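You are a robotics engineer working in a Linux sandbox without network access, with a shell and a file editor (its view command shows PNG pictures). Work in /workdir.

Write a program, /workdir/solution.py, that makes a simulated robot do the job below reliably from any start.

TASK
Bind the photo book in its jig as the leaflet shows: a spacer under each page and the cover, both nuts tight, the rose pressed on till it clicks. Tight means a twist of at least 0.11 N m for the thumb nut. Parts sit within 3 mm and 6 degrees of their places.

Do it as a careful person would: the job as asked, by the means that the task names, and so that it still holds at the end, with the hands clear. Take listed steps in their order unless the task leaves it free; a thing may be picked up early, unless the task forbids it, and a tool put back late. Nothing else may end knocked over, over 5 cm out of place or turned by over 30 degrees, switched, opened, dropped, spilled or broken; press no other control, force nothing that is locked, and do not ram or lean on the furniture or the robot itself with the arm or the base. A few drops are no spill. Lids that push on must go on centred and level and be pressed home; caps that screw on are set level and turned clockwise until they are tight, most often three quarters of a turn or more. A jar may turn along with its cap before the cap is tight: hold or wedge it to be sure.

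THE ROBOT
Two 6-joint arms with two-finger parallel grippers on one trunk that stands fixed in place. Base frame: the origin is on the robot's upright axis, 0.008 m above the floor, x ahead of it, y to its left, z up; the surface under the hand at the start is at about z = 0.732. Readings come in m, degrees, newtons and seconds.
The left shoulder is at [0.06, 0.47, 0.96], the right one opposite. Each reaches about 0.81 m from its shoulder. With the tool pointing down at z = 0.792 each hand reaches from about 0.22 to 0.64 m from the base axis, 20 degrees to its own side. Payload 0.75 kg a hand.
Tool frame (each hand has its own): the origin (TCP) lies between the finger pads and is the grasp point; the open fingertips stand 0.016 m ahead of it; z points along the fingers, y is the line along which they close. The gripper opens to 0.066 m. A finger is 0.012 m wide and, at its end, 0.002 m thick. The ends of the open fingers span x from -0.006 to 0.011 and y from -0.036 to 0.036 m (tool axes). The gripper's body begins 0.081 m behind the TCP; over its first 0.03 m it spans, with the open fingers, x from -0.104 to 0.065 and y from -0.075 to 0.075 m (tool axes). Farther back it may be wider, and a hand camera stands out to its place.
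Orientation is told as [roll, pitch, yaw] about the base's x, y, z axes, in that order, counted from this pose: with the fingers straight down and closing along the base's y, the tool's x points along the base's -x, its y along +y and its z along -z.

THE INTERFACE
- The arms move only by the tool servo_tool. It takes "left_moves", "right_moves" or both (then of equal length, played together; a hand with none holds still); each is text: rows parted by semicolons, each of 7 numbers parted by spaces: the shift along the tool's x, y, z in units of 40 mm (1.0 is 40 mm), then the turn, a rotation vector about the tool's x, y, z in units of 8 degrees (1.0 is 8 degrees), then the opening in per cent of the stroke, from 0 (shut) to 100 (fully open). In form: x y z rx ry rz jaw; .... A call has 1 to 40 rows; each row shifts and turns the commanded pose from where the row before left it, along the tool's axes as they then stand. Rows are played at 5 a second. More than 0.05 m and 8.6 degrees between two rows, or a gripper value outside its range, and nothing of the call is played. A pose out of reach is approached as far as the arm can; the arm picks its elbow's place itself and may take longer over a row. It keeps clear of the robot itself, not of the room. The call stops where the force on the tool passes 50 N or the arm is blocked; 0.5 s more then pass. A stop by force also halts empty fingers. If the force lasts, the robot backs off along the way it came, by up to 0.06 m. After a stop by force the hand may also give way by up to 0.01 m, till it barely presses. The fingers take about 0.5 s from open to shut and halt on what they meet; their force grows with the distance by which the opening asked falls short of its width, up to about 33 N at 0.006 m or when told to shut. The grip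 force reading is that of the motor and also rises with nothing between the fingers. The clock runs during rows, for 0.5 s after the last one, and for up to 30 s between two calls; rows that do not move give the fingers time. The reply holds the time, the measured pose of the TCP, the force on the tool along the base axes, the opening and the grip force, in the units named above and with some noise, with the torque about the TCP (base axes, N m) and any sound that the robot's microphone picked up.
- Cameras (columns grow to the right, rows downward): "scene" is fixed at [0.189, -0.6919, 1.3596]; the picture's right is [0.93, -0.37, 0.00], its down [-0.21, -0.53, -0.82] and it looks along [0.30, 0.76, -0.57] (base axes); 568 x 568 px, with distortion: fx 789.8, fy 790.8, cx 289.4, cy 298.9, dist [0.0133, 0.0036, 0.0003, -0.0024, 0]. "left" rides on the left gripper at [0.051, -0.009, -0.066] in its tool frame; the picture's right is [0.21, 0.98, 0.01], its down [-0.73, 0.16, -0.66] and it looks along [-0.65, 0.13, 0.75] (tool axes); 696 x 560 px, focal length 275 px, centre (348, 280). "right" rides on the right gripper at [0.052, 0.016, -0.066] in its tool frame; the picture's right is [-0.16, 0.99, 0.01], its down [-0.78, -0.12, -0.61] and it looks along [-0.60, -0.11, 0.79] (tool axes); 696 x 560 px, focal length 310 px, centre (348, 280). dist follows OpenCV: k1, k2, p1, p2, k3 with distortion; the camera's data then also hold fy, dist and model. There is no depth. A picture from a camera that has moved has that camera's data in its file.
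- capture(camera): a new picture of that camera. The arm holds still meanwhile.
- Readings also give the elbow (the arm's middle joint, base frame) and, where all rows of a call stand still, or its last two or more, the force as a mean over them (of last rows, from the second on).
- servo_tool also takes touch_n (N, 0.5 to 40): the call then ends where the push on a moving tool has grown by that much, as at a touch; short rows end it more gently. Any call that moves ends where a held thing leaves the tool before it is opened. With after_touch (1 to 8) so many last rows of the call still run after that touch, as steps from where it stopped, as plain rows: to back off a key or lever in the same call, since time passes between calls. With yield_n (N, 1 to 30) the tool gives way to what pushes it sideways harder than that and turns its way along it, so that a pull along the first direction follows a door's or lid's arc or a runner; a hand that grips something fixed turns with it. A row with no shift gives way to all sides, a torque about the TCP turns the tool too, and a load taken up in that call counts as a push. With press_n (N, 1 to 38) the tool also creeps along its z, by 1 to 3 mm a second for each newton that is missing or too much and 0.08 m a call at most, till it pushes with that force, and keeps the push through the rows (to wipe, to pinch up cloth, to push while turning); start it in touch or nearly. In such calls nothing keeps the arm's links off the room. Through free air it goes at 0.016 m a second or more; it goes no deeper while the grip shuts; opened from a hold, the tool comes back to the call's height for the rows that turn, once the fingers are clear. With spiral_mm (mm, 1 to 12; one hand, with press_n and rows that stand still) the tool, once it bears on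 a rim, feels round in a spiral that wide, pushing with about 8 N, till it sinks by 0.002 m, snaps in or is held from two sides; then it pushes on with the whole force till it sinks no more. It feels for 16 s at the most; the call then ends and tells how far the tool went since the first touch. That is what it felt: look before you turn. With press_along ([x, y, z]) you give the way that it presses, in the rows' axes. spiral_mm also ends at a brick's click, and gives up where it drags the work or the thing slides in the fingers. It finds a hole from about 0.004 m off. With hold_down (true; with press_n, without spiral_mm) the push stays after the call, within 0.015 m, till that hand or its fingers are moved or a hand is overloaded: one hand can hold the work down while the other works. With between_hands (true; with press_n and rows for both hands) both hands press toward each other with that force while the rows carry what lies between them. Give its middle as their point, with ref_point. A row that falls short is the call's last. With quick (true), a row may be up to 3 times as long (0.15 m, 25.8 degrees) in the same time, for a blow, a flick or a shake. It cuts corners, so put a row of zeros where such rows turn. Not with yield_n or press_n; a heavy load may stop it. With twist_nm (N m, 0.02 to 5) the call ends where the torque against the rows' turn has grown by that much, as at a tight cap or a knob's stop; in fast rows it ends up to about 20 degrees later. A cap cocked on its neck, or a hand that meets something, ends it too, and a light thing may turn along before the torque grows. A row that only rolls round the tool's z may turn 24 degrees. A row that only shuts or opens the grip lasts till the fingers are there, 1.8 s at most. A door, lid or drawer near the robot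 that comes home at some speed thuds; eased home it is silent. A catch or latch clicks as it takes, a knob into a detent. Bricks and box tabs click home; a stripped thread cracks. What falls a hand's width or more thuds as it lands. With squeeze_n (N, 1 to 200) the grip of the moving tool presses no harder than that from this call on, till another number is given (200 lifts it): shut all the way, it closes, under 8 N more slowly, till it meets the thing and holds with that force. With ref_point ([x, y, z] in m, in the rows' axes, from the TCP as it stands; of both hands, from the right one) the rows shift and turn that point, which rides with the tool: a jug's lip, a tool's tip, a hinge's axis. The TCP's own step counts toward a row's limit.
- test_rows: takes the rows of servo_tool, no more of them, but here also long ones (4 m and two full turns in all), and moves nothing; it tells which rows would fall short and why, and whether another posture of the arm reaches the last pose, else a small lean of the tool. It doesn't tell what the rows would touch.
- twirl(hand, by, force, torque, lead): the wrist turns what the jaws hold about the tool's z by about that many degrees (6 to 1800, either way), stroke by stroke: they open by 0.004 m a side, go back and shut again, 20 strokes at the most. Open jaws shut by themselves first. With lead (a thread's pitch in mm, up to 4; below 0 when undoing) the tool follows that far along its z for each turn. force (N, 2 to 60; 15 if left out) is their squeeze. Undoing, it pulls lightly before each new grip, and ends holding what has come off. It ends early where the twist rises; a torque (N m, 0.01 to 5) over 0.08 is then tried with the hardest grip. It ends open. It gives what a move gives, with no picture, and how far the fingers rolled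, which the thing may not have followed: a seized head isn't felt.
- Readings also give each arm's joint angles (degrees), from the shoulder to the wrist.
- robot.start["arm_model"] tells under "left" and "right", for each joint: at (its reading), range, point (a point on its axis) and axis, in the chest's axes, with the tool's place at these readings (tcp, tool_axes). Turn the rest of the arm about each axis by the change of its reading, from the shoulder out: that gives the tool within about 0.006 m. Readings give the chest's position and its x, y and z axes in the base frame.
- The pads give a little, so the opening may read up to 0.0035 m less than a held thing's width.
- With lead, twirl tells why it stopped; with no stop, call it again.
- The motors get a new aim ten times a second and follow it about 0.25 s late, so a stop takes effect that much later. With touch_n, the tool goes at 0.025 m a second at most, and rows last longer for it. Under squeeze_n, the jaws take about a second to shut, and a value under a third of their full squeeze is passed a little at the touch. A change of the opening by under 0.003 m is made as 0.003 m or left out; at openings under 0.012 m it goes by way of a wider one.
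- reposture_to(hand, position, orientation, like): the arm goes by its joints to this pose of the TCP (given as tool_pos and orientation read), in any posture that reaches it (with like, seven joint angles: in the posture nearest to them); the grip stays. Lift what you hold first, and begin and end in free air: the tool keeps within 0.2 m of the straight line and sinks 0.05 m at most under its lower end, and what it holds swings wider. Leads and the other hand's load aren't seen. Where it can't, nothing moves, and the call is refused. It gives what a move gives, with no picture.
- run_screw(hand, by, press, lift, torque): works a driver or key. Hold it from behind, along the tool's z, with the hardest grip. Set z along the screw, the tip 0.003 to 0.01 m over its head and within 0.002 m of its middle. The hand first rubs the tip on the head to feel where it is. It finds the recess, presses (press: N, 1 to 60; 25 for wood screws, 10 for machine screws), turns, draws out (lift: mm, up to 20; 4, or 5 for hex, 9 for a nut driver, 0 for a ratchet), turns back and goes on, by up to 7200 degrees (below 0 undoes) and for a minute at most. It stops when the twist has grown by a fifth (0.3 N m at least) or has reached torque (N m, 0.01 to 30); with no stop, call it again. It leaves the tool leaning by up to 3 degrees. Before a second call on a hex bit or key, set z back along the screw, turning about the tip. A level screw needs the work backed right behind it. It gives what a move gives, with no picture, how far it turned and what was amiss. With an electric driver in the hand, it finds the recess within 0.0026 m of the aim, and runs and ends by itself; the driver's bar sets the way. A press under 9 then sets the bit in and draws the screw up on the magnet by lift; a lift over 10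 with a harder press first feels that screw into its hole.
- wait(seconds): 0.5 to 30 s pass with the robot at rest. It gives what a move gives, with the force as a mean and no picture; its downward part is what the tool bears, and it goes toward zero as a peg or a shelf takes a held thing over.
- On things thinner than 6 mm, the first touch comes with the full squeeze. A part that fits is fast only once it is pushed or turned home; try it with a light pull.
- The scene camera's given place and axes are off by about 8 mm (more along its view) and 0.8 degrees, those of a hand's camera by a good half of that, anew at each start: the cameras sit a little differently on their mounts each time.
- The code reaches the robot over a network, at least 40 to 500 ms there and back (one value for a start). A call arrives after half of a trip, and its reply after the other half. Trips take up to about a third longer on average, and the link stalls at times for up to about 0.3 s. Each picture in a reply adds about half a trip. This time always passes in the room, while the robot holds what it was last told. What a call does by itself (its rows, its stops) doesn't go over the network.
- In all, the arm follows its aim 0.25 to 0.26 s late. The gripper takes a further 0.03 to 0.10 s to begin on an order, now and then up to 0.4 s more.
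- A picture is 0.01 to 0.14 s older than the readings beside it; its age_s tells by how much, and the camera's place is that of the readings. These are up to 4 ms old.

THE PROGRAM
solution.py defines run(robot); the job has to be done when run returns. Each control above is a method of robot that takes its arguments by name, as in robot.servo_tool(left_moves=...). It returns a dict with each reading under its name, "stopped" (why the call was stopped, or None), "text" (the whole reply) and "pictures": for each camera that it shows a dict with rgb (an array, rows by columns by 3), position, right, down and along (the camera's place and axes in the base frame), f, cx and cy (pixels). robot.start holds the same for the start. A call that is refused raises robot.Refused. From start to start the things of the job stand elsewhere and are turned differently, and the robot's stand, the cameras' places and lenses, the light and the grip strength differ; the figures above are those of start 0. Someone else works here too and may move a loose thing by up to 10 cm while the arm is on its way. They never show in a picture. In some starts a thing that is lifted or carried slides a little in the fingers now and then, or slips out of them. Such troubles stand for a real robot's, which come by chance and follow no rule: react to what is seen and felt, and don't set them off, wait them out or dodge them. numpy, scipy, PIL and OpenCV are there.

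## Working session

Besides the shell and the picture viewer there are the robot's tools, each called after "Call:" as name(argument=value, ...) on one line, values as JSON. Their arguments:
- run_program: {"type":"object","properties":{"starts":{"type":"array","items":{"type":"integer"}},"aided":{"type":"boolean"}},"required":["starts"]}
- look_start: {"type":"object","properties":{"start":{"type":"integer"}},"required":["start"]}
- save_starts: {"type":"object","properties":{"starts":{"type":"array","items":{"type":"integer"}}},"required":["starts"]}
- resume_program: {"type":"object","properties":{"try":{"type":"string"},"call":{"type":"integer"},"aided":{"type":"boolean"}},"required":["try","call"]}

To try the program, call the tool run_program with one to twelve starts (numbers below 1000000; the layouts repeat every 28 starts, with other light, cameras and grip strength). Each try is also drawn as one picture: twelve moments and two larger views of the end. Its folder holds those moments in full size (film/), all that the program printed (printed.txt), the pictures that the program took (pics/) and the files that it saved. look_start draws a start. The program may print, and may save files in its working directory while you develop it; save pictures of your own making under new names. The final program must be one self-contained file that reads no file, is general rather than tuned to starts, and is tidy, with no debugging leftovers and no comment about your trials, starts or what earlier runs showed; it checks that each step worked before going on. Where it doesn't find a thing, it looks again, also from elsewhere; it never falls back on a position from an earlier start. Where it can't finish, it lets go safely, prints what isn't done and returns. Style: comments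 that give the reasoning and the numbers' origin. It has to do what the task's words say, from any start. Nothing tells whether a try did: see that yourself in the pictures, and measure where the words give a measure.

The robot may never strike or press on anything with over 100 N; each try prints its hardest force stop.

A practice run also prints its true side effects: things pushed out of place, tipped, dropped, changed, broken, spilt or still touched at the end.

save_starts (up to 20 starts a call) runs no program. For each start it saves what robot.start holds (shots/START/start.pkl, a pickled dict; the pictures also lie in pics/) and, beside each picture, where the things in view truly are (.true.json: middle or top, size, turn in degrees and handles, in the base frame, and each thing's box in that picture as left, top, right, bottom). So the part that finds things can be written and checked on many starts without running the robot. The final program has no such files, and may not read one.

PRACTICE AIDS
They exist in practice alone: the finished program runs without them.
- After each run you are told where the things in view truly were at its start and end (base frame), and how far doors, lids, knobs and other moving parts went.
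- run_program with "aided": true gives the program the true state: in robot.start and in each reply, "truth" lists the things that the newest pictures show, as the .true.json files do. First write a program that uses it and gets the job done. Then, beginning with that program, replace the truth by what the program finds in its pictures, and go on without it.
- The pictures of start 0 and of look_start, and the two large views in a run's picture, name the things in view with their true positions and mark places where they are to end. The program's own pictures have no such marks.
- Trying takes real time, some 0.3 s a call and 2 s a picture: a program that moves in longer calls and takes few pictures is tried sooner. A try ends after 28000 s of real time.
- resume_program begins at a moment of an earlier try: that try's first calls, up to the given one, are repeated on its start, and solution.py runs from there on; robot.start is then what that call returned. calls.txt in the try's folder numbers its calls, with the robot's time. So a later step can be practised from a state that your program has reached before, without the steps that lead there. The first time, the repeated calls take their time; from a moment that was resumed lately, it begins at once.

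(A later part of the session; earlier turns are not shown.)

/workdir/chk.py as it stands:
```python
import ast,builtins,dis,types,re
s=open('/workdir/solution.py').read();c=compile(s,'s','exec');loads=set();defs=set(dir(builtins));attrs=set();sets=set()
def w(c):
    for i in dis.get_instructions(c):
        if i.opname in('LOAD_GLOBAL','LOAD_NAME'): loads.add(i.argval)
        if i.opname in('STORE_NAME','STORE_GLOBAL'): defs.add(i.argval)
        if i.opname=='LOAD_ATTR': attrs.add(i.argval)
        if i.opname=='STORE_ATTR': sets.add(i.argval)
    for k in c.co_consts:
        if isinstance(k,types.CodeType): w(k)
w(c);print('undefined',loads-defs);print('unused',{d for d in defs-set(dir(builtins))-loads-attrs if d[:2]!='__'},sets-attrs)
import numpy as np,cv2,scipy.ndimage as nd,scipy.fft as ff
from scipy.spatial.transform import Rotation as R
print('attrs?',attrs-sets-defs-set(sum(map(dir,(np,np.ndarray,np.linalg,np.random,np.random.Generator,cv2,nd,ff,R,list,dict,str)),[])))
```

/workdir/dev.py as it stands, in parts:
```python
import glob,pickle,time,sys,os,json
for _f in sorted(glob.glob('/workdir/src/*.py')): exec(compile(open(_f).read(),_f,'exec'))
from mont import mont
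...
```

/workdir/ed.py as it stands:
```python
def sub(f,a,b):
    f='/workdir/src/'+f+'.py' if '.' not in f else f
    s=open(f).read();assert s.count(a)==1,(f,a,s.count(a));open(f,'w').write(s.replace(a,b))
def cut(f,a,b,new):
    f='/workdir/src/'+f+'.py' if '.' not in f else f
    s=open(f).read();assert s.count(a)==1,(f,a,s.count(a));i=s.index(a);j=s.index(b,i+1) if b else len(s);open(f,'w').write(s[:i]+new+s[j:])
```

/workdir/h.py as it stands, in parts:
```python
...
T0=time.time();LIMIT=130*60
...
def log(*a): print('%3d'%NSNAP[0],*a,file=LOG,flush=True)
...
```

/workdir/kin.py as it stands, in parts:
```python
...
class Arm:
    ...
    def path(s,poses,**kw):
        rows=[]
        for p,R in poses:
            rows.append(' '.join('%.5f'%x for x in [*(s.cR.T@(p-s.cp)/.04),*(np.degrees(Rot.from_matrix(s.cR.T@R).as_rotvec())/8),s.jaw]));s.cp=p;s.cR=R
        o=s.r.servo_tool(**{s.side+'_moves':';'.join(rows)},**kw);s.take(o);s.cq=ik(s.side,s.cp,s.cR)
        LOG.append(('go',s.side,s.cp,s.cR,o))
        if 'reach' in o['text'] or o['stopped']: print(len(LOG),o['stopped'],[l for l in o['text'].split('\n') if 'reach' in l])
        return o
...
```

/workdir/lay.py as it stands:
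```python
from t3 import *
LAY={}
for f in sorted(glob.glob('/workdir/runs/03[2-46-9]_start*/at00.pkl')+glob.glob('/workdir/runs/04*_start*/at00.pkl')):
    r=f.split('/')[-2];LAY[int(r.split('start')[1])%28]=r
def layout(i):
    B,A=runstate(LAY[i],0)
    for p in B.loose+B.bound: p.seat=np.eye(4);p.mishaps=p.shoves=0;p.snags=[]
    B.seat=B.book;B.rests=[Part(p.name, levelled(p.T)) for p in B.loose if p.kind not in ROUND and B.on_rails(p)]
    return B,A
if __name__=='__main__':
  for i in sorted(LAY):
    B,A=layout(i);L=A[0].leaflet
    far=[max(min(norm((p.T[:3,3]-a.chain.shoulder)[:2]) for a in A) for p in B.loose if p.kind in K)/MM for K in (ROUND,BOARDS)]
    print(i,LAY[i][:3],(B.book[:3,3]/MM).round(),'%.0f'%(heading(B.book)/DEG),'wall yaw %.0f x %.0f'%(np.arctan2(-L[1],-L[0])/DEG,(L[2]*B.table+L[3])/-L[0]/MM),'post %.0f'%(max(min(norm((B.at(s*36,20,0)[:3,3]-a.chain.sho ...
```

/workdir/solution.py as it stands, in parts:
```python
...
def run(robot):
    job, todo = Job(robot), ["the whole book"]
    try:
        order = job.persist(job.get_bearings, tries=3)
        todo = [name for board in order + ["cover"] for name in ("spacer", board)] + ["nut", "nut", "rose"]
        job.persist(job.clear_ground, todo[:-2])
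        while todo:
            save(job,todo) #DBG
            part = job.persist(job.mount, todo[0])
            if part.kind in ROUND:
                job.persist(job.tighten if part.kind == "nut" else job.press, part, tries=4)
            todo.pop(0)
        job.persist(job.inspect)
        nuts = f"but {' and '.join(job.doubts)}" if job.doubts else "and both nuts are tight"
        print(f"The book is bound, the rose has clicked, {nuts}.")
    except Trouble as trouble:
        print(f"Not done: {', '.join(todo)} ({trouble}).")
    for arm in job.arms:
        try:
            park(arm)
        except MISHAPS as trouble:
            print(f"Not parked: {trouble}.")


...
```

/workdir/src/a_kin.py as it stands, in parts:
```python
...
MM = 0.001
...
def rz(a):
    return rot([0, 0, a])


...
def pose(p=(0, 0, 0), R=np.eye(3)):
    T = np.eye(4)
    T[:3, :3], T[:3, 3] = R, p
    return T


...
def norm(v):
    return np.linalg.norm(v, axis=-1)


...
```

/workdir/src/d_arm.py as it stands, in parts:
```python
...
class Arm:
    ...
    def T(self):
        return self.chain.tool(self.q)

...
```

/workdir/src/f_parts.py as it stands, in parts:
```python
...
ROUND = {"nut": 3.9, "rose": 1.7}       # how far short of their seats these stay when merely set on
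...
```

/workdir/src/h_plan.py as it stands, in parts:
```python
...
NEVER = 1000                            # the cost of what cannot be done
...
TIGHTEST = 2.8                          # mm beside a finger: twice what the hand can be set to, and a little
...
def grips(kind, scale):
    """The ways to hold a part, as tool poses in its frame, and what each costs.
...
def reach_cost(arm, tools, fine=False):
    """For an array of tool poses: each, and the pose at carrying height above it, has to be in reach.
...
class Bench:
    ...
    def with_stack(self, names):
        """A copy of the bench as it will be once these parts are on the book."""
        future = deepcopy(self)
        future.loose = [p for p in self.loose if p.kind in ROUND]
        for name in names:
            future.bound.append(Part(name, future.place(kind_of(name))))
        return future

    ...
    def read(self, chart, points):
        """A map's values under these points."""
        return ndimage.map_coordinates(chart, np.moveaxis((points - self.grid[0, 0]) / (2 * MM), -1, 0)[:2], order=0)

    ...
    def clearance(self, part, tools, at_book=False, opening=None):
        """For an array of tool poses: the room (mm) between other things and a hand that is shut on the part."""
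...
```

```bash
cd /workdir && sed -i 's/^ROUND_TILTS = .*/ROUND_TILTS = (*TILTS[2:-1], *range(38, 49, 2))     # nuts and the rose stand higher/' src/h_plan.py && python - <<'E'
import glob,re
n=0
for f in sorted(glob.glob('runs/0[345][0-9]_start*/log.txt')):
    s=open(f).read()
    if 'bench' not in s or 'INJECT' in s: continue
    n+=1;last='';out=[]
    for l in s.split('\n'):
        m=re.match(r' *\d+ (\w+) (left|right) cost',l)
        if m: last=m.group(1)
        if 'SAVED' in l: at=l.split()[2]
        if 'TROUBLE' in l and ('left the tool' in l or 'not in the fingers' in l): out.append(f'{at}:{last}:slip')
        if 'TROUBLE' in l and 'no longer' in l: out.append(f'{at if "at00" in s[:s.index(l)] else "pre"}:{last}:mv')
    if out: print(f[5:-8].replace('_start','/'),' '.join(out[:5]),'OK' if 'rose proud' in s else 'FAIL',end=' | ')
print(n)
E
for s in 168 169 170 173 175 179 182 183 185 187 192; do echo $s $(grep -c MISSED runs/050_start$s/log.txt) $(grep "twist\|tighten" runs/050_start$s/log.txt | awk '{print $2=="twist"? "tw"$3" pr"$5 : "t"$5"/"$7}'); done
```

```text
030/14 at06:spacer:mv at10:nut:mv at10:nut:mv at10:nut:mv FAIL | 032/45 at11:nut:mv OK | 033/1 at03:blue:slip OK | 033/13 at09:cover:mv OK | 033/30 at10:nut:mv FAIL | 033/36 at01:pink:slip OK | 033/38 at04:spacer:mv FAIL | 034/22 at05:yellow:slip OK | 034/23 at11:nut:mv at11:nut:mv at11:nut:mv FAIL | 034/27 at00:spacer:mv at11:nut:mv OK | 034/44 pre:nut:mv OK | 036/53 at11:nut:mv OK | 040/116 at11:nut:mv OK | 040/124 at12:rose:mv OK | 040/128 at10:nut:mv FAIL | 040/137 at12:rose:mv OK | 040/138 at03:blue:slip OK | 046/153 at10:nut:mv FAIL | 046/158 at01:pink:slip at02:spacer:slip OK | 050/169 at03:blue:mv OK | 050/170 at02:spacer:slip OK | 050/174 at11:nut:mv FAIL | 050/182 at11:nut:mv OK |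 87
168 1 t5/150 tw0.162 pr0.04 t20/82 tw0.156 pr-0.24
169 4 t25/82 tw0.133 pr-0.07 t10/150 tw0.121 pr0.25
170 4 t25/85 tw0.130 pr0.20 t10/138 tw0.145 pr0.23
173 3 t15/88 tw0.139 pr0.07 t0/337 tw0.131 pr0.43
175 0 t10/107 tw0.126 pr-0.12 t0/337 tw0.113 pr-1.06
179 5 t0/337 tw0.112 pr0.39 t0/337 tw0.141 pr1.09
182 0 t10/153 tw0.130 pr-1.35 t10/148 tw0.119 pr-0.89
183 1 t0/337 tw0.160 pr-0.71 t0/337 tw0.119 pr-0.57
185 1 t0/337 tw0.131 pr0.39 t0/338 tw0.133 pr0.62
187 2 t15/102 tw0.125 pr-0.29 t10/107 tw0.126 pr-0.13
192 5 t15/120 tw0.142 pr-0.30 t25/80 tw0.110 pr-0.12
```

```bash
cd /workdir && python - <<'E'
import glob,re,numpy as np
for r in '030/14 032/45 033/13 033/30 033/38 034/23 034/27 034/44 036/53 040/116 040/124 040/128 040/137 050/169 050/174 050/182'.split():
    s=open('runs/'+r.replace('/','_start')+'/log.txt').read();last=None;flag=0
    for l in s.split('\n'):
        m=re.match(r' *\d+ (\w+) (left|right) cost (\S+).*?\[(.*?)\]',l)
        if m:
            p=np.array(m.group(4).split(),float)[:2]
            if flag: print(r,m.group(1),last.round(),p.round(),'d %.0f'%np.linalg.norm(p-last),'reach %.0f'%np.hypot(p[0]-60,470-abs(p[1])),m.group(3));break
            last=p
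        if 'TROUBLE mount' in l and 'no longer' in l or 'clear_ground the part is no' in l: flag=1
E
cat mc.py
```

```text
030/14 spacer [265. -64.] [317.  75.] d 149 reach 471 0.0
032/45 nut [505. -61.] [531.  -3.] d 63 reach 663 6.4
033/13 cover [388. 162.] [414. 156.] d 26 reach 473 0.4
033/30 nut [575. -76.] [578.  15.] d 91 reach 690 14.4
033/38 spacer [ 384. -102.] [415. -98.] d 30 reach 514 0.0
034/27 pink [317. -79.] [ 338. -196.] d 119 reach 390 0.1
034/44 spacer [588.   4.] [364. 107.] d 246 reach 473 0.9
036/53 rose [ 649. -161.] [ 534. -116.] d 124 reach 592 5.6
040/116 rose [ 240. -210.] [ 553. -115.] d 327 reach 608 0.9
040/124 rose [ 564. -143.] [ 626. -149.] d 63 reach 651 8.9
040/137 rose [ 534. -116.] [ 597. -134.] d 65 reach 634 5.9
050/169 blue [ 310. -190.] [ 295. -217.] d 31 reach 345 21.1
050/182 nut [534.  -1.] [607.  44.] d 86 reach 693 11.3
from lay import *
import re
def shifted(i,seed):
    d=np.random.default_rng(seed);B,A=layout(i)
    for _ in range(100):
        goal=pose([d.normal(.49,.045),d.normal(-.02,.06),B.book[2,3]+d.uniform(-.004,.004)],rz(d.uniform(-97,-83)*DEG))
        S=goal@inv(B.book)
        if max(min(norm((put(S,p.T[:3,3])-a.chain.shoulder)[:2]) for a in A) for p in B.loose+B.bound)<.71 and .4<goal[0,3]<.59: break
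    else: S=np.eye(4)
    for a in A:
        a.chain.reading=(lambda f:lambda T,*k:f(S@T,*k))(a.chain.reading)
        a.leaflet=a.leaflet@inv(S);a.from_walls=(lambda f:lambda T:f(S@T))(a.from_walls)
    P=[p for p in B.loose if p.kind in BOARDS];Ts=[p.T for p in P]
    for p,k in zip(P,d.permutation(len(P))): p.T=Ts[k]@pose(R=rz(np.pi*(d.random()<.3)))
    return B,A,(S@B.book)[:2,3]/MM
if __name__=='__main__':
  ks=sorted(LAY)
  for seed in range(int(sys.argv[1]),int(sys.argv[2])):
    i=ks[seed%len(ks)];B,A,at=shifted(i,seed);o=plan(B,A)
    worst=max(int(x) for x in re.findall(r'(?<![eg])[LR](\d+)',o.replace(' gL',' GL').replace(' gR',' GR')))
    print('BAD' if worst>=1000 or 'NOSTROKE' in o else 'HARD' if worst>60 or 'drag' in o else 'ok',seed,i,at.round(),o,flush=True)
```

```bash
cd /workdir && cat lay.py | head -24 | cut -c1-220; cat > t35.py <<'E'
from lay import *
d=np.random.default_rng(0);tot=bad=0
for i in sorted(LAY):
    B,A=layout(i);st=[n for b in ['pink','blue','yellow','green','cover'] for n in('spacer',b)];out=[];n=0
    for k,p0 in enumerate([p for p in B.loose if p.kind in ROUND]):
        F=B.with_stack(st+['nut']*k);F.loose=[p for p in F.loose][k:];p=F.loose[0];T0=p.T.copy();G,own=grips(p.kind,B.scale)
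        for _ in range(24):
            p.T=pose(rz(d.uniform(0,7))[0]*d.uniform(.06,.1))@T0;x=p.T[:3,3]
            r=min(norm((a.chain.shoulder-x)[:2]) for a in A)
            if r>.73 or B.read(B.spare,x[None])[0]<.015: continue
            n+=1;T=p.T@G;rc=np.min([reach_cost(a,T) for a in A],0)<NEVER
            if not rc.any() or F.clearance(p,T[rc]).max()<TIGHTEST: out.append('%s%s r%.0f s%.0f'%(p.kind[0],(x[:2]/MM).round().astype(int),r/MM,B.read(B.spare,x[None])[0]/MM))
        p.T=T0
    tot+=n;bad+=len(out)
    if out: print(i,(B.book[:2,3]/MM).round(),n,out,flush=True)
print(bad,tot)
E
time python t35.py
```

```text
from t3 import *
LAY={}
for f in sorted(glob.glob('/workdir/runs/03[2-46-9]_start*/at00.pkl')+glob.glob('/workdir/runs/04*_start*/at00.pkl')):
    r=f.split('/')[-2];LAY[int(r.split('start')[1])%28]=r
def layout(i):
    B,A=runstate(LAY[i],0)
    for p in B.loose+B.bound: p.seat=np.eye(4);p.mishaps=p.shoves=0;p.snags=[]
    B.seat=B.book;B.rests=[Part(p.name, levelled(p.T)) for p in B.loose if p.kind not in ROUND and B.on_rails(p)]
    return B,A
if __name__=='__main__':
  for i in sorted(LAY):
    B,A=layout(i);L=A[0].leaflet
    far=[max(min(norm((p.T[:3,3]-a.chain.shoulder)[:2]) for a in A) for p in B.loose if p.kind in K)/MM for K in (ROUND,BOARDS)]
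    print(i,LAY[i][:3],(B.book[:3,3]/MM).round(),'%.0f'%(heading(B.book)/DEG),'wall yaw %.0f x %.0f'%(np.arctan2(-L[1],-L[0])/DEG,(L[2]*B.table+L[3])/-L[0]/MM),'post %.0f'%(max(min(norm((B.at(s*36,20,0)[:3,3]-a.chain.sho
0 [480. -39.] 25 ['r[636 -27] r727 s16']
1 [484.  31.] 29 ['r[625  10] r729 s33']
6 [502.   1.] 22 ['n[558 -15] r674 s24', 'n[611  -4] r722 s44', 'n[565  -4] r686 s32', 'n[623  12] r726 s54']
7 [478.  81.] 22 ['n[637 -25] r729 s27']
8 [536.   3.] 28 ['n[596  24] r697 s24', 'n[605   3] r718 s38', 'n[585  15] r695 s16', 'n[614  16] r716 s44', 'n[586  12] r697 s18']
9 [479. -44.] 44 ['n[604 -31] r699 s44', 'n[617  -7] r724 s28']
10 [ 518. -115.] 25 ['n[653 -51] r726 s39', 'n[630 -38] r715 s59', 'n[630 -55] r705 s47', 'n[671 -99] r714 s18', 'n[607 -20] r708 s44', 'n[ 648 -100] r695 s40']
11 [ 509. -154.] 17 ['r[627 -62] r699 s46']
18 [499.  15.] 14 ['n[545  -4] r672 s16']
19 [476.  10.] 22 ['r[528  -9] r657 s20']
23 [ 555. -149.] 25 ['n[ 608 -176] r622 s18']
26 [579.  34.] 28 ['n[660  60] r727 s23']
27 [502.  -5.] 43 ['n[566 -20] r677 s31', 'n[554 -23] r666 s20', 'n[563 -18] r676 s28']
28 734
real	0m50.727s
user	0m49.381s
sys	0m2.312s
```

```bash
cd /workdir && sed -n '1,/^class Chain/p' src/a_kin.py; cat src/b_view.py src/j_leaf.py
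```

```text
"""Binds the photo book: five spacers, four pages, the cover, two nuts and the rose.

The holes are only about a millimetre wider than the posts, while the arms' readings are
off by millimetres and degrees. So the program first looks round with both hand cameras and
works out, from the pictures alone, the joints' zero errors and the cameras' true mounts.
From then on every part is measured by fitting its edges to close pictures: on its rest, in
the fingers, and again on the book.

Lengths are in metres and angles in radians unless a name or a comment says otherwise.
A pose is a 4 x 4 matrix.
"""
from copy import deepcopy
from itertools import permutations, product

import cv2
import numpy as np
from scipy import fft, ndimage, sparse
from scipy.spatial import ConvexHull
from scipy.spatial.transform import Rotation

MM = 0.001
DEG = np.pi / 180
UP = np.array([0.0, 0.0, 1.0])


class Trouble(Exception):
    """A step did not work; the caller looks again and tries anew."""


# ------------------------------------------------------------------------------- poses

def rot(vector):
    return cv2.Rodrigues(np.asarray(vector, float))[0]


def rx(a):
    return rot([a, 0, 0])


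def ry(a):
    return rot([0, a, 0])


def rz(a):
    return rot([0, 0, a])


def turn_of(R):
    return Rotation.from_matrix(R).as_rotvec()


def pose(p=(0, 0, 0), R=np.eye(3)):
    T = np.eye(4)
    T[:3, :3], T[:3, 3] = R, p
    return T


def inv(T):
    return pose(-T[:3, 3] @ T[:3, :3], T[:3, :3].T)


def put(T, points):
    """Points of T's own frame, told in the frame that T is told in."""
    return np.asarray(points) @ T[:3, :3].T + T[:3, 3]


def nudged(T, step):
    """T shifted by step[:3] and turned about its own origin by step[3:6]."""
    return pose(T[:3, 3] + step[:3], rot(step[3:6]) @ T[:3, :3])


def gap(A, B):
    """The step that takes pose A to pose B."""
    return np.r_[B[:3, 3] - A[:3, 3], turn_of(B[:3, :3] @ A[:3, :3].T)]


def raised(T, height):
    return pose(UP * height) @ T


def heading(T):
    return np.arctan2(T[1, 0], T[0, 0])


def lean(T):
    return np.arccos(np.clip(T[2, 2], -1, 1))


def levelled(T):
    return pose(T[:3, 3], rz(heading(T)))


def wrap(angle):
    return (angle + np.pi) % (2 * np.pi) - np.pi


def norm(v):
    return np.linalg.norm(v, axis=-1)


# -------------------------------------------------------------------------- kinematics

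class Chain:
# ---------------------------------------------------------------------------- pictures

def given_pose(picture):
    axes = np.c_[picture["right"], picture["down"], picture["along"]]
    return pose(picture["position"], rot(turn_of(axes)))


# One finger in the tool's frame, its pad at y = 0 (mm, traced from pictures of the hand).
FINGER = np.array([[-2, 0, 16.5], [7.8, 0, 16.5], [-2, 2.6, 16.5], [7.8, 2.6, 16.5],
                   [-41, 10, -85], [21, 6, -45], [-41, 48, -85], [22, 29, -45], [19, 22, -26]]) * MM


class View:
    """A hand camera's picture, with the joint angles that it was taken at."""

    def __init__(self, chain, picture, opening):
        self.chain, self.opening = chain, opening
        self.f = picture["f"]
        self.centre = np.array([picture["cx"], picture["cy"]]) - 0.5
        self.rgb = np.ascontiguousarray(picture["rgb"], np.uint8)
        if "dist" in picture:
            K = np.array([[self.f, 0, self.centre[0]], [0, self.f, self.centre[1]], [0, 0, 1]])
            lens = K.copy()
            lens[1, 1] = picture["fy"]
            self.rgb = cv2.undistort(self.rgb, lens, np.array(picture["dist"], float), None, K)
        self.q = chain.backward(given_pose(picture) @ inv(chain.given_mount))
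        self.place()

    def place(self, slip=np.zeros(6)):
        """Works out the camera's pose, and the pixels that the fingers leave free."""
        self.T = nudged(self.chain.camera(self.q), slip)
        self.tool = self.T @ inv(self.chain.mount())
        self.free = np.ones(self.rgb.shape[:2], np.uint8)
        for side in (1, -1):
            self.hide(put(self.tool, (FINGER + [0, self.opening / 2, 0]) * [1, side, 1]))
        self.field = edge_field(self.rgb, self.free, 1.5)

    def hide(self, corners):
        """Leaves out the pixels that a convex body covers."""
        points = put(inv(self.T), corners)
        pixels = points[:, :2] / np.maximum(points[:, 2:], 2 * MM) * self.f + self.centre
        hull = cv2.convexHull(pixels.round().astype(np.int32))
        cv2.fillConvexPoly(self.free, hull, 0)
        cv2.polylines(self.free, [hull], True, 0, 5)

    def pixels(self, points):
        p = put(inv(self.T), points)
        depth = p[..., 2:]
        return np.where(depth > 5 * MM, p[..., :2] / np.maximum(depth, MM) * self.f + self.centre, -99)

    def sees(self, pixels):
        return sample(self.free, pixels, cv2.INTER_NEAREST) > 0


def sample(image, pixels, how=cv2.INTER_LINEAR):
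    grid = pixels if pixels.ndim == 3 else pixels[None]
    values = cv2.remap(image, grid.astype(np.float32), None, how)
    return values if pixels.ndim == 3 else values[0]


def level_grid(low, high, step, z):
    """Points of a level plane; the first index runs along x, the second along y."""
    x, y = np.meshgrid(np.arange(low[0], high[0], step), np.arange(low[1], high[1], step), indexing="ij")
    return np.stack([x, y, np.full_like(x, z)], -1)


# ------------------------------------------------------------------------- calibration

TABLE_GUESS = 0.732                     # the task's figure; good to a centimetre or two
BENCH = np.array([0.12, -0.48]), np.array([0.74, 0.44])     # what lies between the arms


def shared_points(views):
    """Marks on the table that two pictures share: (picture, pixel) twice, and a rough place.

    The pictures are first laid flat on the table by the readings, so that a mark looks the
    same from every side and lies within a few centimetres of its partner.
    """
    step = 0.7 * MM
    grid = level_grid(*BENCH, step, TABLE_GUESS + 0.015)
    sift, found = cv2.SIFT_create(900, contrastThreshold=0.02), []
    for view in views:
        pixels = view.pixels(grid)
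        sight = view.T[:3, 3] - grid
        usable = view.sees(pixels) & (sight[..., 2] > 0.5 * norm(sight))
        flat = sample(cv2.cvtColor(view.rgb, cv2.COLOR_RGB2GRAY), pixels)
        marks = sift.detect(flat, cv2.erode(usable.astype(np.uint8), np.ones((11, 11))))
        marks = list({m.pt: m for m in marks if m.size < 16}.values())
        for mark in marks:
            mark.angle = 0
        marks, looks = sift.compute(flat, marks)
        found.append((grid[0, 0] + step * np.reshape([(m.pt[1], m.pt[0], 0) for m in marks], (-1, 3)), looks))
    which, pixels, places = [], [], []
    for i, (here, looks) in enumerate(found):
        for j, (there, others) in enumerate(found[:i]):
            if min(len(here), len(there)) < 10:
                continue
            near = (norm(here[:, None] - there) < 0.07).astype(np.uint8)
            pairs = np.reshape([(m[0].queryIdx, m[0].trainIdx)
                                for m in cv2.BFMatcher().knnMatch(looks, others, 2, near)
                                if len(m) == 2 and m[0].distance < 0.7 * m[1].distance], (-1, 2))
            if len(pairs) < 10:
                continue
            agree = cv2.findHomography(here[pairs[:, 0], :2] / MM, there[pairs[:, 1], :2] / MM, cv2.RANSAC, 5)[1]
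            if agree is None or agree.sum() < 10:
                continue
            for a, b in pairs[agree.ravel() > 0]:
                which.append((i, j))
                pixels.append((views[i].pixels(here[a]), views[j].pixels(there[b])))
                places.append((here[a] + there[b]) / 2)
    return np.array(which), np.array(pixels), np.array(places)


def calibrate(chains, views):
    """Bundle adjustment over both arms' errors. Returns the marks' places."""
    which, pixels, X = shared_points(views)
    if len(X) < 200:
        raise Trouble("the pictures share too few marks to calibrate the arms")
    n, size = len(views), len(chains[0].errors)
    shared = size * len(chains)
    # Spreads: the task's figures for joints and mounts. Each picture may besides be a
    # little off by itself, being up to 0.14 s older than its readings.
    arm_spread = [1 * DEG] + [3 * DEG] * 5 + [8 * MM] * 3 + [0.4 * DEG] * 3 + [1 * DEG, 2 * DEG, 5 * DEG] + [3 * MM] * 3
    stiff = 1 / np.array(arm_spread * len(chains) + ([0.15 * MM] * 3 + [0.04 * DEG] * 3) * n) ** 2
    x = np.r_[np.concatenate([c.errors for c in chains]), np.zeros(6 * n)]
    focal = np.array([v.f for v in views])[which][..., None]
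    rays = (pixels - np.array([v.centre for v in views])[which]) / focal
    for blur in (30, 20, 10, 6, 4, 2, 2, 1, 1, 0.5, 0.5, 0.3, 0.3, 0.3, 0.3, 0.3):
        cameras, D = [], np.c_[np.zeros((6 * n, shared)), np.eye(6 * n)]
        for i, view in enumerate(views):
            at = size * chains.index(view.chain)
            errors = x[at:at + size]
            T = view.chain.camera(view.q, errors)
            for k, e in enumerate(np.eye(size) * 1e-5):
                D[6 * i:6 * i + 6, at + k] = gap(T, view.chain.camera(view.q, errors + e)) / 1e-5
            cameras.append(nudged(T, x[shared + 6 * i:]))
        C = np.array(cameras)[which]
        d = X[:, None] - C[..., :3, 3]
        Y = np.einsum("nki,nkij->nkj", d, C[..., :3, :3])
        depth = np.maximum(Y[..., 2:], 0.02)
        miss = (Y[..., :2] / depth - rays) * focal
        P = np.concatenate([np.broadcast_to(np.eye(2), (len(X), 2, 2, 2)), -(Y[..., :2] / depth)[..., None]], -1)
        error = norm(miss.reshape(-1, 4))
        weight = (1 / np.hypot(1, error / blur) / 0.3)[:, None, None]       # marks are good to 0.3 px
        JX = (P * (focal / depth * weight)[..., None]) @ C[..., :3, :3].swapaxes(-1, -2)
        JC = np.zeros((len(X), 4, 12))
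        for k in (0, 1):
            JC[:, 2 * k:2 * k + 2, 6 * k:6 * k + 6] = np.concatenate([-JX[:, k], np.cross(JX[:, k], d[:, k, None])], -1)
        JX, r = JX.reshape(-1, 4, 3), (miss * weight).reshape(-1, 4, 1)
        # Each mark's place is eliminated on its own, which leaves a small dense system.
        solve_x = np.linalg.inv(JX.swapaxes(1, 2) @ JX + np.eye(3)) @ JX.swapaxes(1, 2)
        rest = np.eye(4) - JX @ solve_x
        columns = np.repeat((6 * which[..., None] + np.arange(6)).reshape(-1, 1, 12), 4, 1)
        A = sparse.csr_matrix(((rest @ JC).ravel(), columns.ravel(), np.arange(4 * len(X) + 1) * 12),
                              shape=(4 * len(X), 6 * n))
        step = -np.linalg.solve(D.T @ (A.T @ A).toarray() @ D + np.diag(stiff),
                                D.T @ (A.T @ (rest @ r).ravel()) + stiff * x)
        X = X - (solve_x @ (r + JC @ (D @ step)[columns[:, 0], None]))[..., 0]
        x = x + step
    for k, chain in enumerate(chains):
        chain.errors = x[size * k:size * (k + 1)]
    for i, view in enumerate(views):
        view.place(x[shared + 6 * i:])
    if np.median(error) > 0.6:
        raise Trouble("the pictures do not agree with any calibration of the arms")
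    return X[error < 0.5]


# ----------------------------------------------------------------------------- leaflet

# The leaflet is an A3 sheet that leans behind the jig, with five panels to a row. Every second
# step adds a page, drawn in full colour above the paler stack: panels 3, 5, 7 and 9.
PANEL = np.array([81, 84]) * MM
PAGE_PANELS = np.array([(2, 1), (4, 1), (1, 0), (3, 0)])        # column and row, counted upward
LEAFLET_LEAN = 26 * DEG


def look_at_leaflet(arm, bench):
    R = tool_axes(-arm.sign * 15 * DEG, -45 * DEG)
    eye = bench.book[:3, 3] + [-0.12, 0.07 + 0.14 * arm.sign, 0.36]
    arm.travel(pose(eye - R @ arm.chain.given_mount[:3, 3], R))
    return arm.look()


def read_leaflet(views, bench):
    """The pages' order, and the leaflet's plane.

    The pictures are laid on planes at several distances. On the right one they agree, and
    show four patches of the pages' colours at the panels' spacing.
    """
    step, readings = 3 * MM, []
    sheet = level_grid([-0.45, 0.05], [0.35, 0.36], step, 0)
    for distance in np.arange(0.12, 0.34, 0.01):
        T = bench.book @ pose([0, distance, 0], rx(90 * DEG - LEAFLET_LEAN))
        ink, count = 0, 0.1
        for view in views:
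            pixels = view.pixels(put(T, sheet))
            rgb, seen = sample(view.rgb, pixels), view.sees(pixels)
            if seen.mean() > 0.1:
                hue, saturation, value = cv2.split(cv2.cvtColor(np.float32(rgb / np.percentile(rgb[seen], 85, 0)), cv2.COLOR_RGB2HSV))
                vivid = seen * np.clip(4 * saturation - 0.8, 0, 1) * (value > 0.2)
                unlike = np.array([abs(wrap((hue - h) * DEG)) for h in HUES.values()])
                ink, count = ink + vivid * (unlike == unlike.min(0)), count + seen
        # A drawn page is some 65 by 25 mm, with white paper round it.
        patches = ndimage.uniform_filter(ink / count, (1, 21, 9)) - ndimage.uniform_filter(ink / count, (1, 41, 27))
        panels = [np.maximum(ndimage.shift(patches, (0, *(-at * PANEL / step)), order=0), 0.001) for at in PAGE_PANELS]
        for order in permutations(range(len(HUES))):
            readings.append((np.prod([panel[k] for panel, k in zip(panels, order)], 0).max() ** 0.25, order, T))
    merit, order, T = max(readings, key=lambda r: r[0])
    log('leaflet',order,'%.3f'%merit,'%.3f'%max(m for m, o, _ in readings if o != order),(inv(bench.book)@T)[1,3].round(2)) #DBG
    if merit < 1.1 * max(m for m, other, _ in readings if other != order):
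        raise Trouble("the leaflet's order of the pages is not clear")
    return [list(HUES)[k] for k in order], np.r_[T[:3, 2], -T[:3, 2] @ T[:3, 3]]
```

```bash
cd /workdir && sed -n 1,103p src/c_fit.py
```

```text
# ------------------------------------------------------------- shapes and edge fitting

class Shape:
    """The edges of a part: upright boxes and cylinders, given in mm.

    A box is (x, y, half length, half width, bottom, top, shade), a cylinder is
    (x, y, radius, bottom, top, shade). Where bottom equals top it is only an outline.
    Shade is 1 for what is lighter than its surroundings, -1 for darker, 0 for either.
    """

    def __init__(self, boxes=(), cylinders=()):
        self.boxes, self.cylinders = list(boxes), list(cylinders)
        rows = []                       # point, tangent, outward, shade, > 0 on top and < 0 at the bottom
        for x, y, a, b, bottom, top, shade in boxes:
            for out, reach, half in (((1, 0), a, b), ((-1, 0), a, b), ((0, 1), b, a), ((0, -1), b, a)):
                for t in np.linspace(1 - half, half - 1, int(4 + half / 2.5)):
                    for z in {bottom, top}:
                        rows.append([x + out[0] * reach - out[1] * t, y + out[1] * reach + out[0] * t, z,
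                                     -out[1], out[0], 0, *out, 0, shade, 2 * z - bottom - top])
        for x, y, r, bottom, top, shade in cylinders:
            for a in np.linspace(0, 2 * np.pi, int(12 + 2.5 * r), endpoint=False):
                c, s = np.cos(a), np.sin(a)
                for z in {bottom, top}:
                    rows.append([x + r * c, y + r * s, z, -s, c, 0, c, s, 0, shade, 2 * z - bottom - top])
        self.rows = np.array(rows, float)

    def edges(self, eye):
        """The rows that can be seen from eye (mm, in the part's frame)."""
        low = self.rows[:, 2].min()
        if eye[2] < low / 2:            # a spacer on its edge, or a nut on its side, looks the same from below
            rows = self.edges([eye[0], eye[1], low - eye[2]])
            rows[:, 2] = low - rows[:, 2]
            return rows
        facing = np.sum((eye - self.rows[:, :3]) * self.rows[:, 6:9], 1) > 0
        rows = self.rows.copy()
        rows[facing & (rows[:, 10] > 0), 9] = 0         # beyond this edge lies the part's own side
        grazing = eye[2] < 0.2 * norm(eye) and rows[facing, 10].any()      # then a flat print shows nothing
        rows = [rows[facing & (rows[:, 10] != 0) if grazing else facing | (rows[:, 10] >= 0)]]
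        for x, y, r, bottom, top, shade in self.cylinders:
            away = np.hypot(eye[0] - x, eye[1] - y)
            if top > bottom and away > 1.5 * r:
                for a in np.arctan2(eye[1] - y, eye[0] - x) + np.array([1, -1]) * np.arccos(r / away):
                    c, s = np.cos(a), np.sin(a)
                    rows.append([[x + r * c, y + r * s, z, 0, 0, 1, c, s, 0, shade, 0]
                                 for z in np.arange(bottom + 0.5, top, 2)])
        return np.vstack(rows)

    def distance(self, points):
        """How far points (mm) are from the part; for one in it or under it, below 0."""
        solids = ([(x, y, a, b, 0, top) for x, y, a, b, _, top, _ in self.boxes]
                  + [(x, y, 0, 0, r, top) for x, y, r, _, top, _ in self.cylinders])
        found = []
        for x, y, a, b, r, top in solids:
            d = abs(points[..., :2] - [x, y]) - [a, b]
            beside, above = norm(np.maximum(d, 0)) + np.minimum(d.max(-1), 0) - r, points[..., 2] - top
            found.append(np.where(above > 0, np.hypot(np.maximum(beside, 0), above), beside))
        return np.min(found, 0)


def find_edges(view, shape, T, scale, reach):
    """Seeks the picture's edge across each edge point of the shape, up to reach (m) away.

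    Gives the points, their normals in the picture, where along these the edges lie (px),
    how far that is from the shape (px), and how clear each edge is (0 to 1).
    """
    rows = shape.edges(put(inv(T), view.T[:3, 3]) / (MM * scale))
    at, ahead, out = (view.pixels(put(T, (rows[:, :3] + d) * MM * scale))
                      for d in (0, rows[:, 3:6] / 10, rows[:, 6:9] / 10))
    seen = view.sees(at)
    rows, at, tangent, out = rows[seen], at[seen], (ahead - at)[seen], (out - at)[seen]
    if len(rows) == 0:
        return None
    tangent /= norm(tangent)[:, None] + 1e-9
    normal = tangent[:, ::-1] * [1, -1]
    normal *= np.where(np.sum(normal * out, 1) < 0, -1, 1)[:, None]
    span = max(1.5, reach * view.f / norm(view.T[:3, 3] - T[:3, 3]))
    steps = np.arange(-int(2 * span) - 3, int(2 * span) + 4) / 2
    line = at[:, None] + steps[:, None] * normal[:, None]
    profile = sum(sample(view.rgb, line + k * tangent[:, None]).astype(float) for k in (-1.5, -0.5, 0.5, 1.5)) / 4
    slope = profile[:, 2:] - profile[:, :-2]
    steep = norm(slope) / np.sqrt(3)
    # An edge between two dark things counts for more than the same step between light ones.
    strength = steep / np.sqrt((profile[:, 1:-1].mean(-1) + 15) / 128)
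    shade = rows[:, 9:10] * (reach > 0.8 * MM)      # it only guides the search, since glare can reverse it
    peak = ((steep[:, 1:-1] >= steep[:, 2:]) & (steep[:, 1:-1] > steep[:, :-2])
            & (slope[:, 1:-1].sum(-1) * shade <= 0) & view.sees(line)[:, 2:-2])
    merit = peak * np.minimum(strength[:, 1:-1], 25) * np.exp(-(steps[2:-2] / span) ** 2)
    i, k = np.arange(len(rows)), merit.argmax(1) + 1
    a, b, c = steep[i, k - 1], steep[i, k], steep[i, k + 1]
    off = steps[k + 1] + np.clip((a - c) / np.minimum(a - 2 * b + c, -1e-6) / 4, -0.25, 0.25)
    clear = np.clip((strength[i, k] - 2) / 5, 0, 1) * peak[i, k - 1]        # the grain is 1 to 2 levels
    return rows[:, :3] * MM, normal, np.sum(normal * at, 1) + off, off, clear


class Fit:
    """A shape's pose, refined until its edges lie on those of the pictures.

    spread tells how far the pose may be from its first guess, along and about the part's own
    axes, and in scale. matched is the share of the edge points in view that found an edge;
    quality is the same, but less if little of the shape is in view.
    """

    def __init__(self, views, shape, T, scale, spread, reaches=(4, 2.5, 1.5, 1, 0.7)):
```

```bash
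cd /workdir && cat > final.py <<'E'
import glob,re
s=''.join(l for f in sorted(glob.glob('/workdir/src/*.py')) for l in [*open(f),'\n'] if '#DBG' not in l)
s=re.sub(r'[ \t]+\n','\n',s)
s=re.sub(r'\n+(# -{10,} .*)\n+',r'\n\n\n\1\n\n',s)
s=re.sub(r'\n{4,}','\n\n\n',s).strip('\n')+'\n'
open('/workdir/solution.py','w').write(s)
E
python - <<'E'
import sys;sys.path.insert(0,'/workdir')
from ed import *
sub('k_job',"""{', '.join(todo)} ({trouble})""","""{', '.join(todo) or 'putting the book back into its jig'} ({trouble})""")
E
python final.py && python chk.py; wc -l solution.py; awk 'length>120' solution.py | wc -l; awk 'length>125{print NR": "length}' solution.py | tr '\n' ' '; grep -n "log(\|snap(\|CALLS\|HOOK\|keep(\|save(\|open(\|\bU\b" solution.py; python -m pyflakes solution.py 2>&1 | head -3
```

```text
undefined set()
unused {'run'} {'angle'}
attrs? {'csr_matrix', 'servo_tool', 'pt', 'start', 'toarray', 'Refused', 'knnMatch', 'queryIdx', 'detect', 'trainIdx', 'compute', 'capture', 'equations'}
2100 solution.py
31
778: 132 1064: 126 1078: 128 1193: 138 1196: 126 1271: 133 1290: 126 1300: 127 1409: 140 1411: 130 1669: 141 1670: 133 1788: 131 1833: 136 1873: 134 2039: 127 1233:            warmth, mat = np.log(sample(view.rgb, pixels) + 8.0) @ [1, 0, -1], seen & (self.spare > 8 * MM)
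python3.13: No module named pyflakes
```

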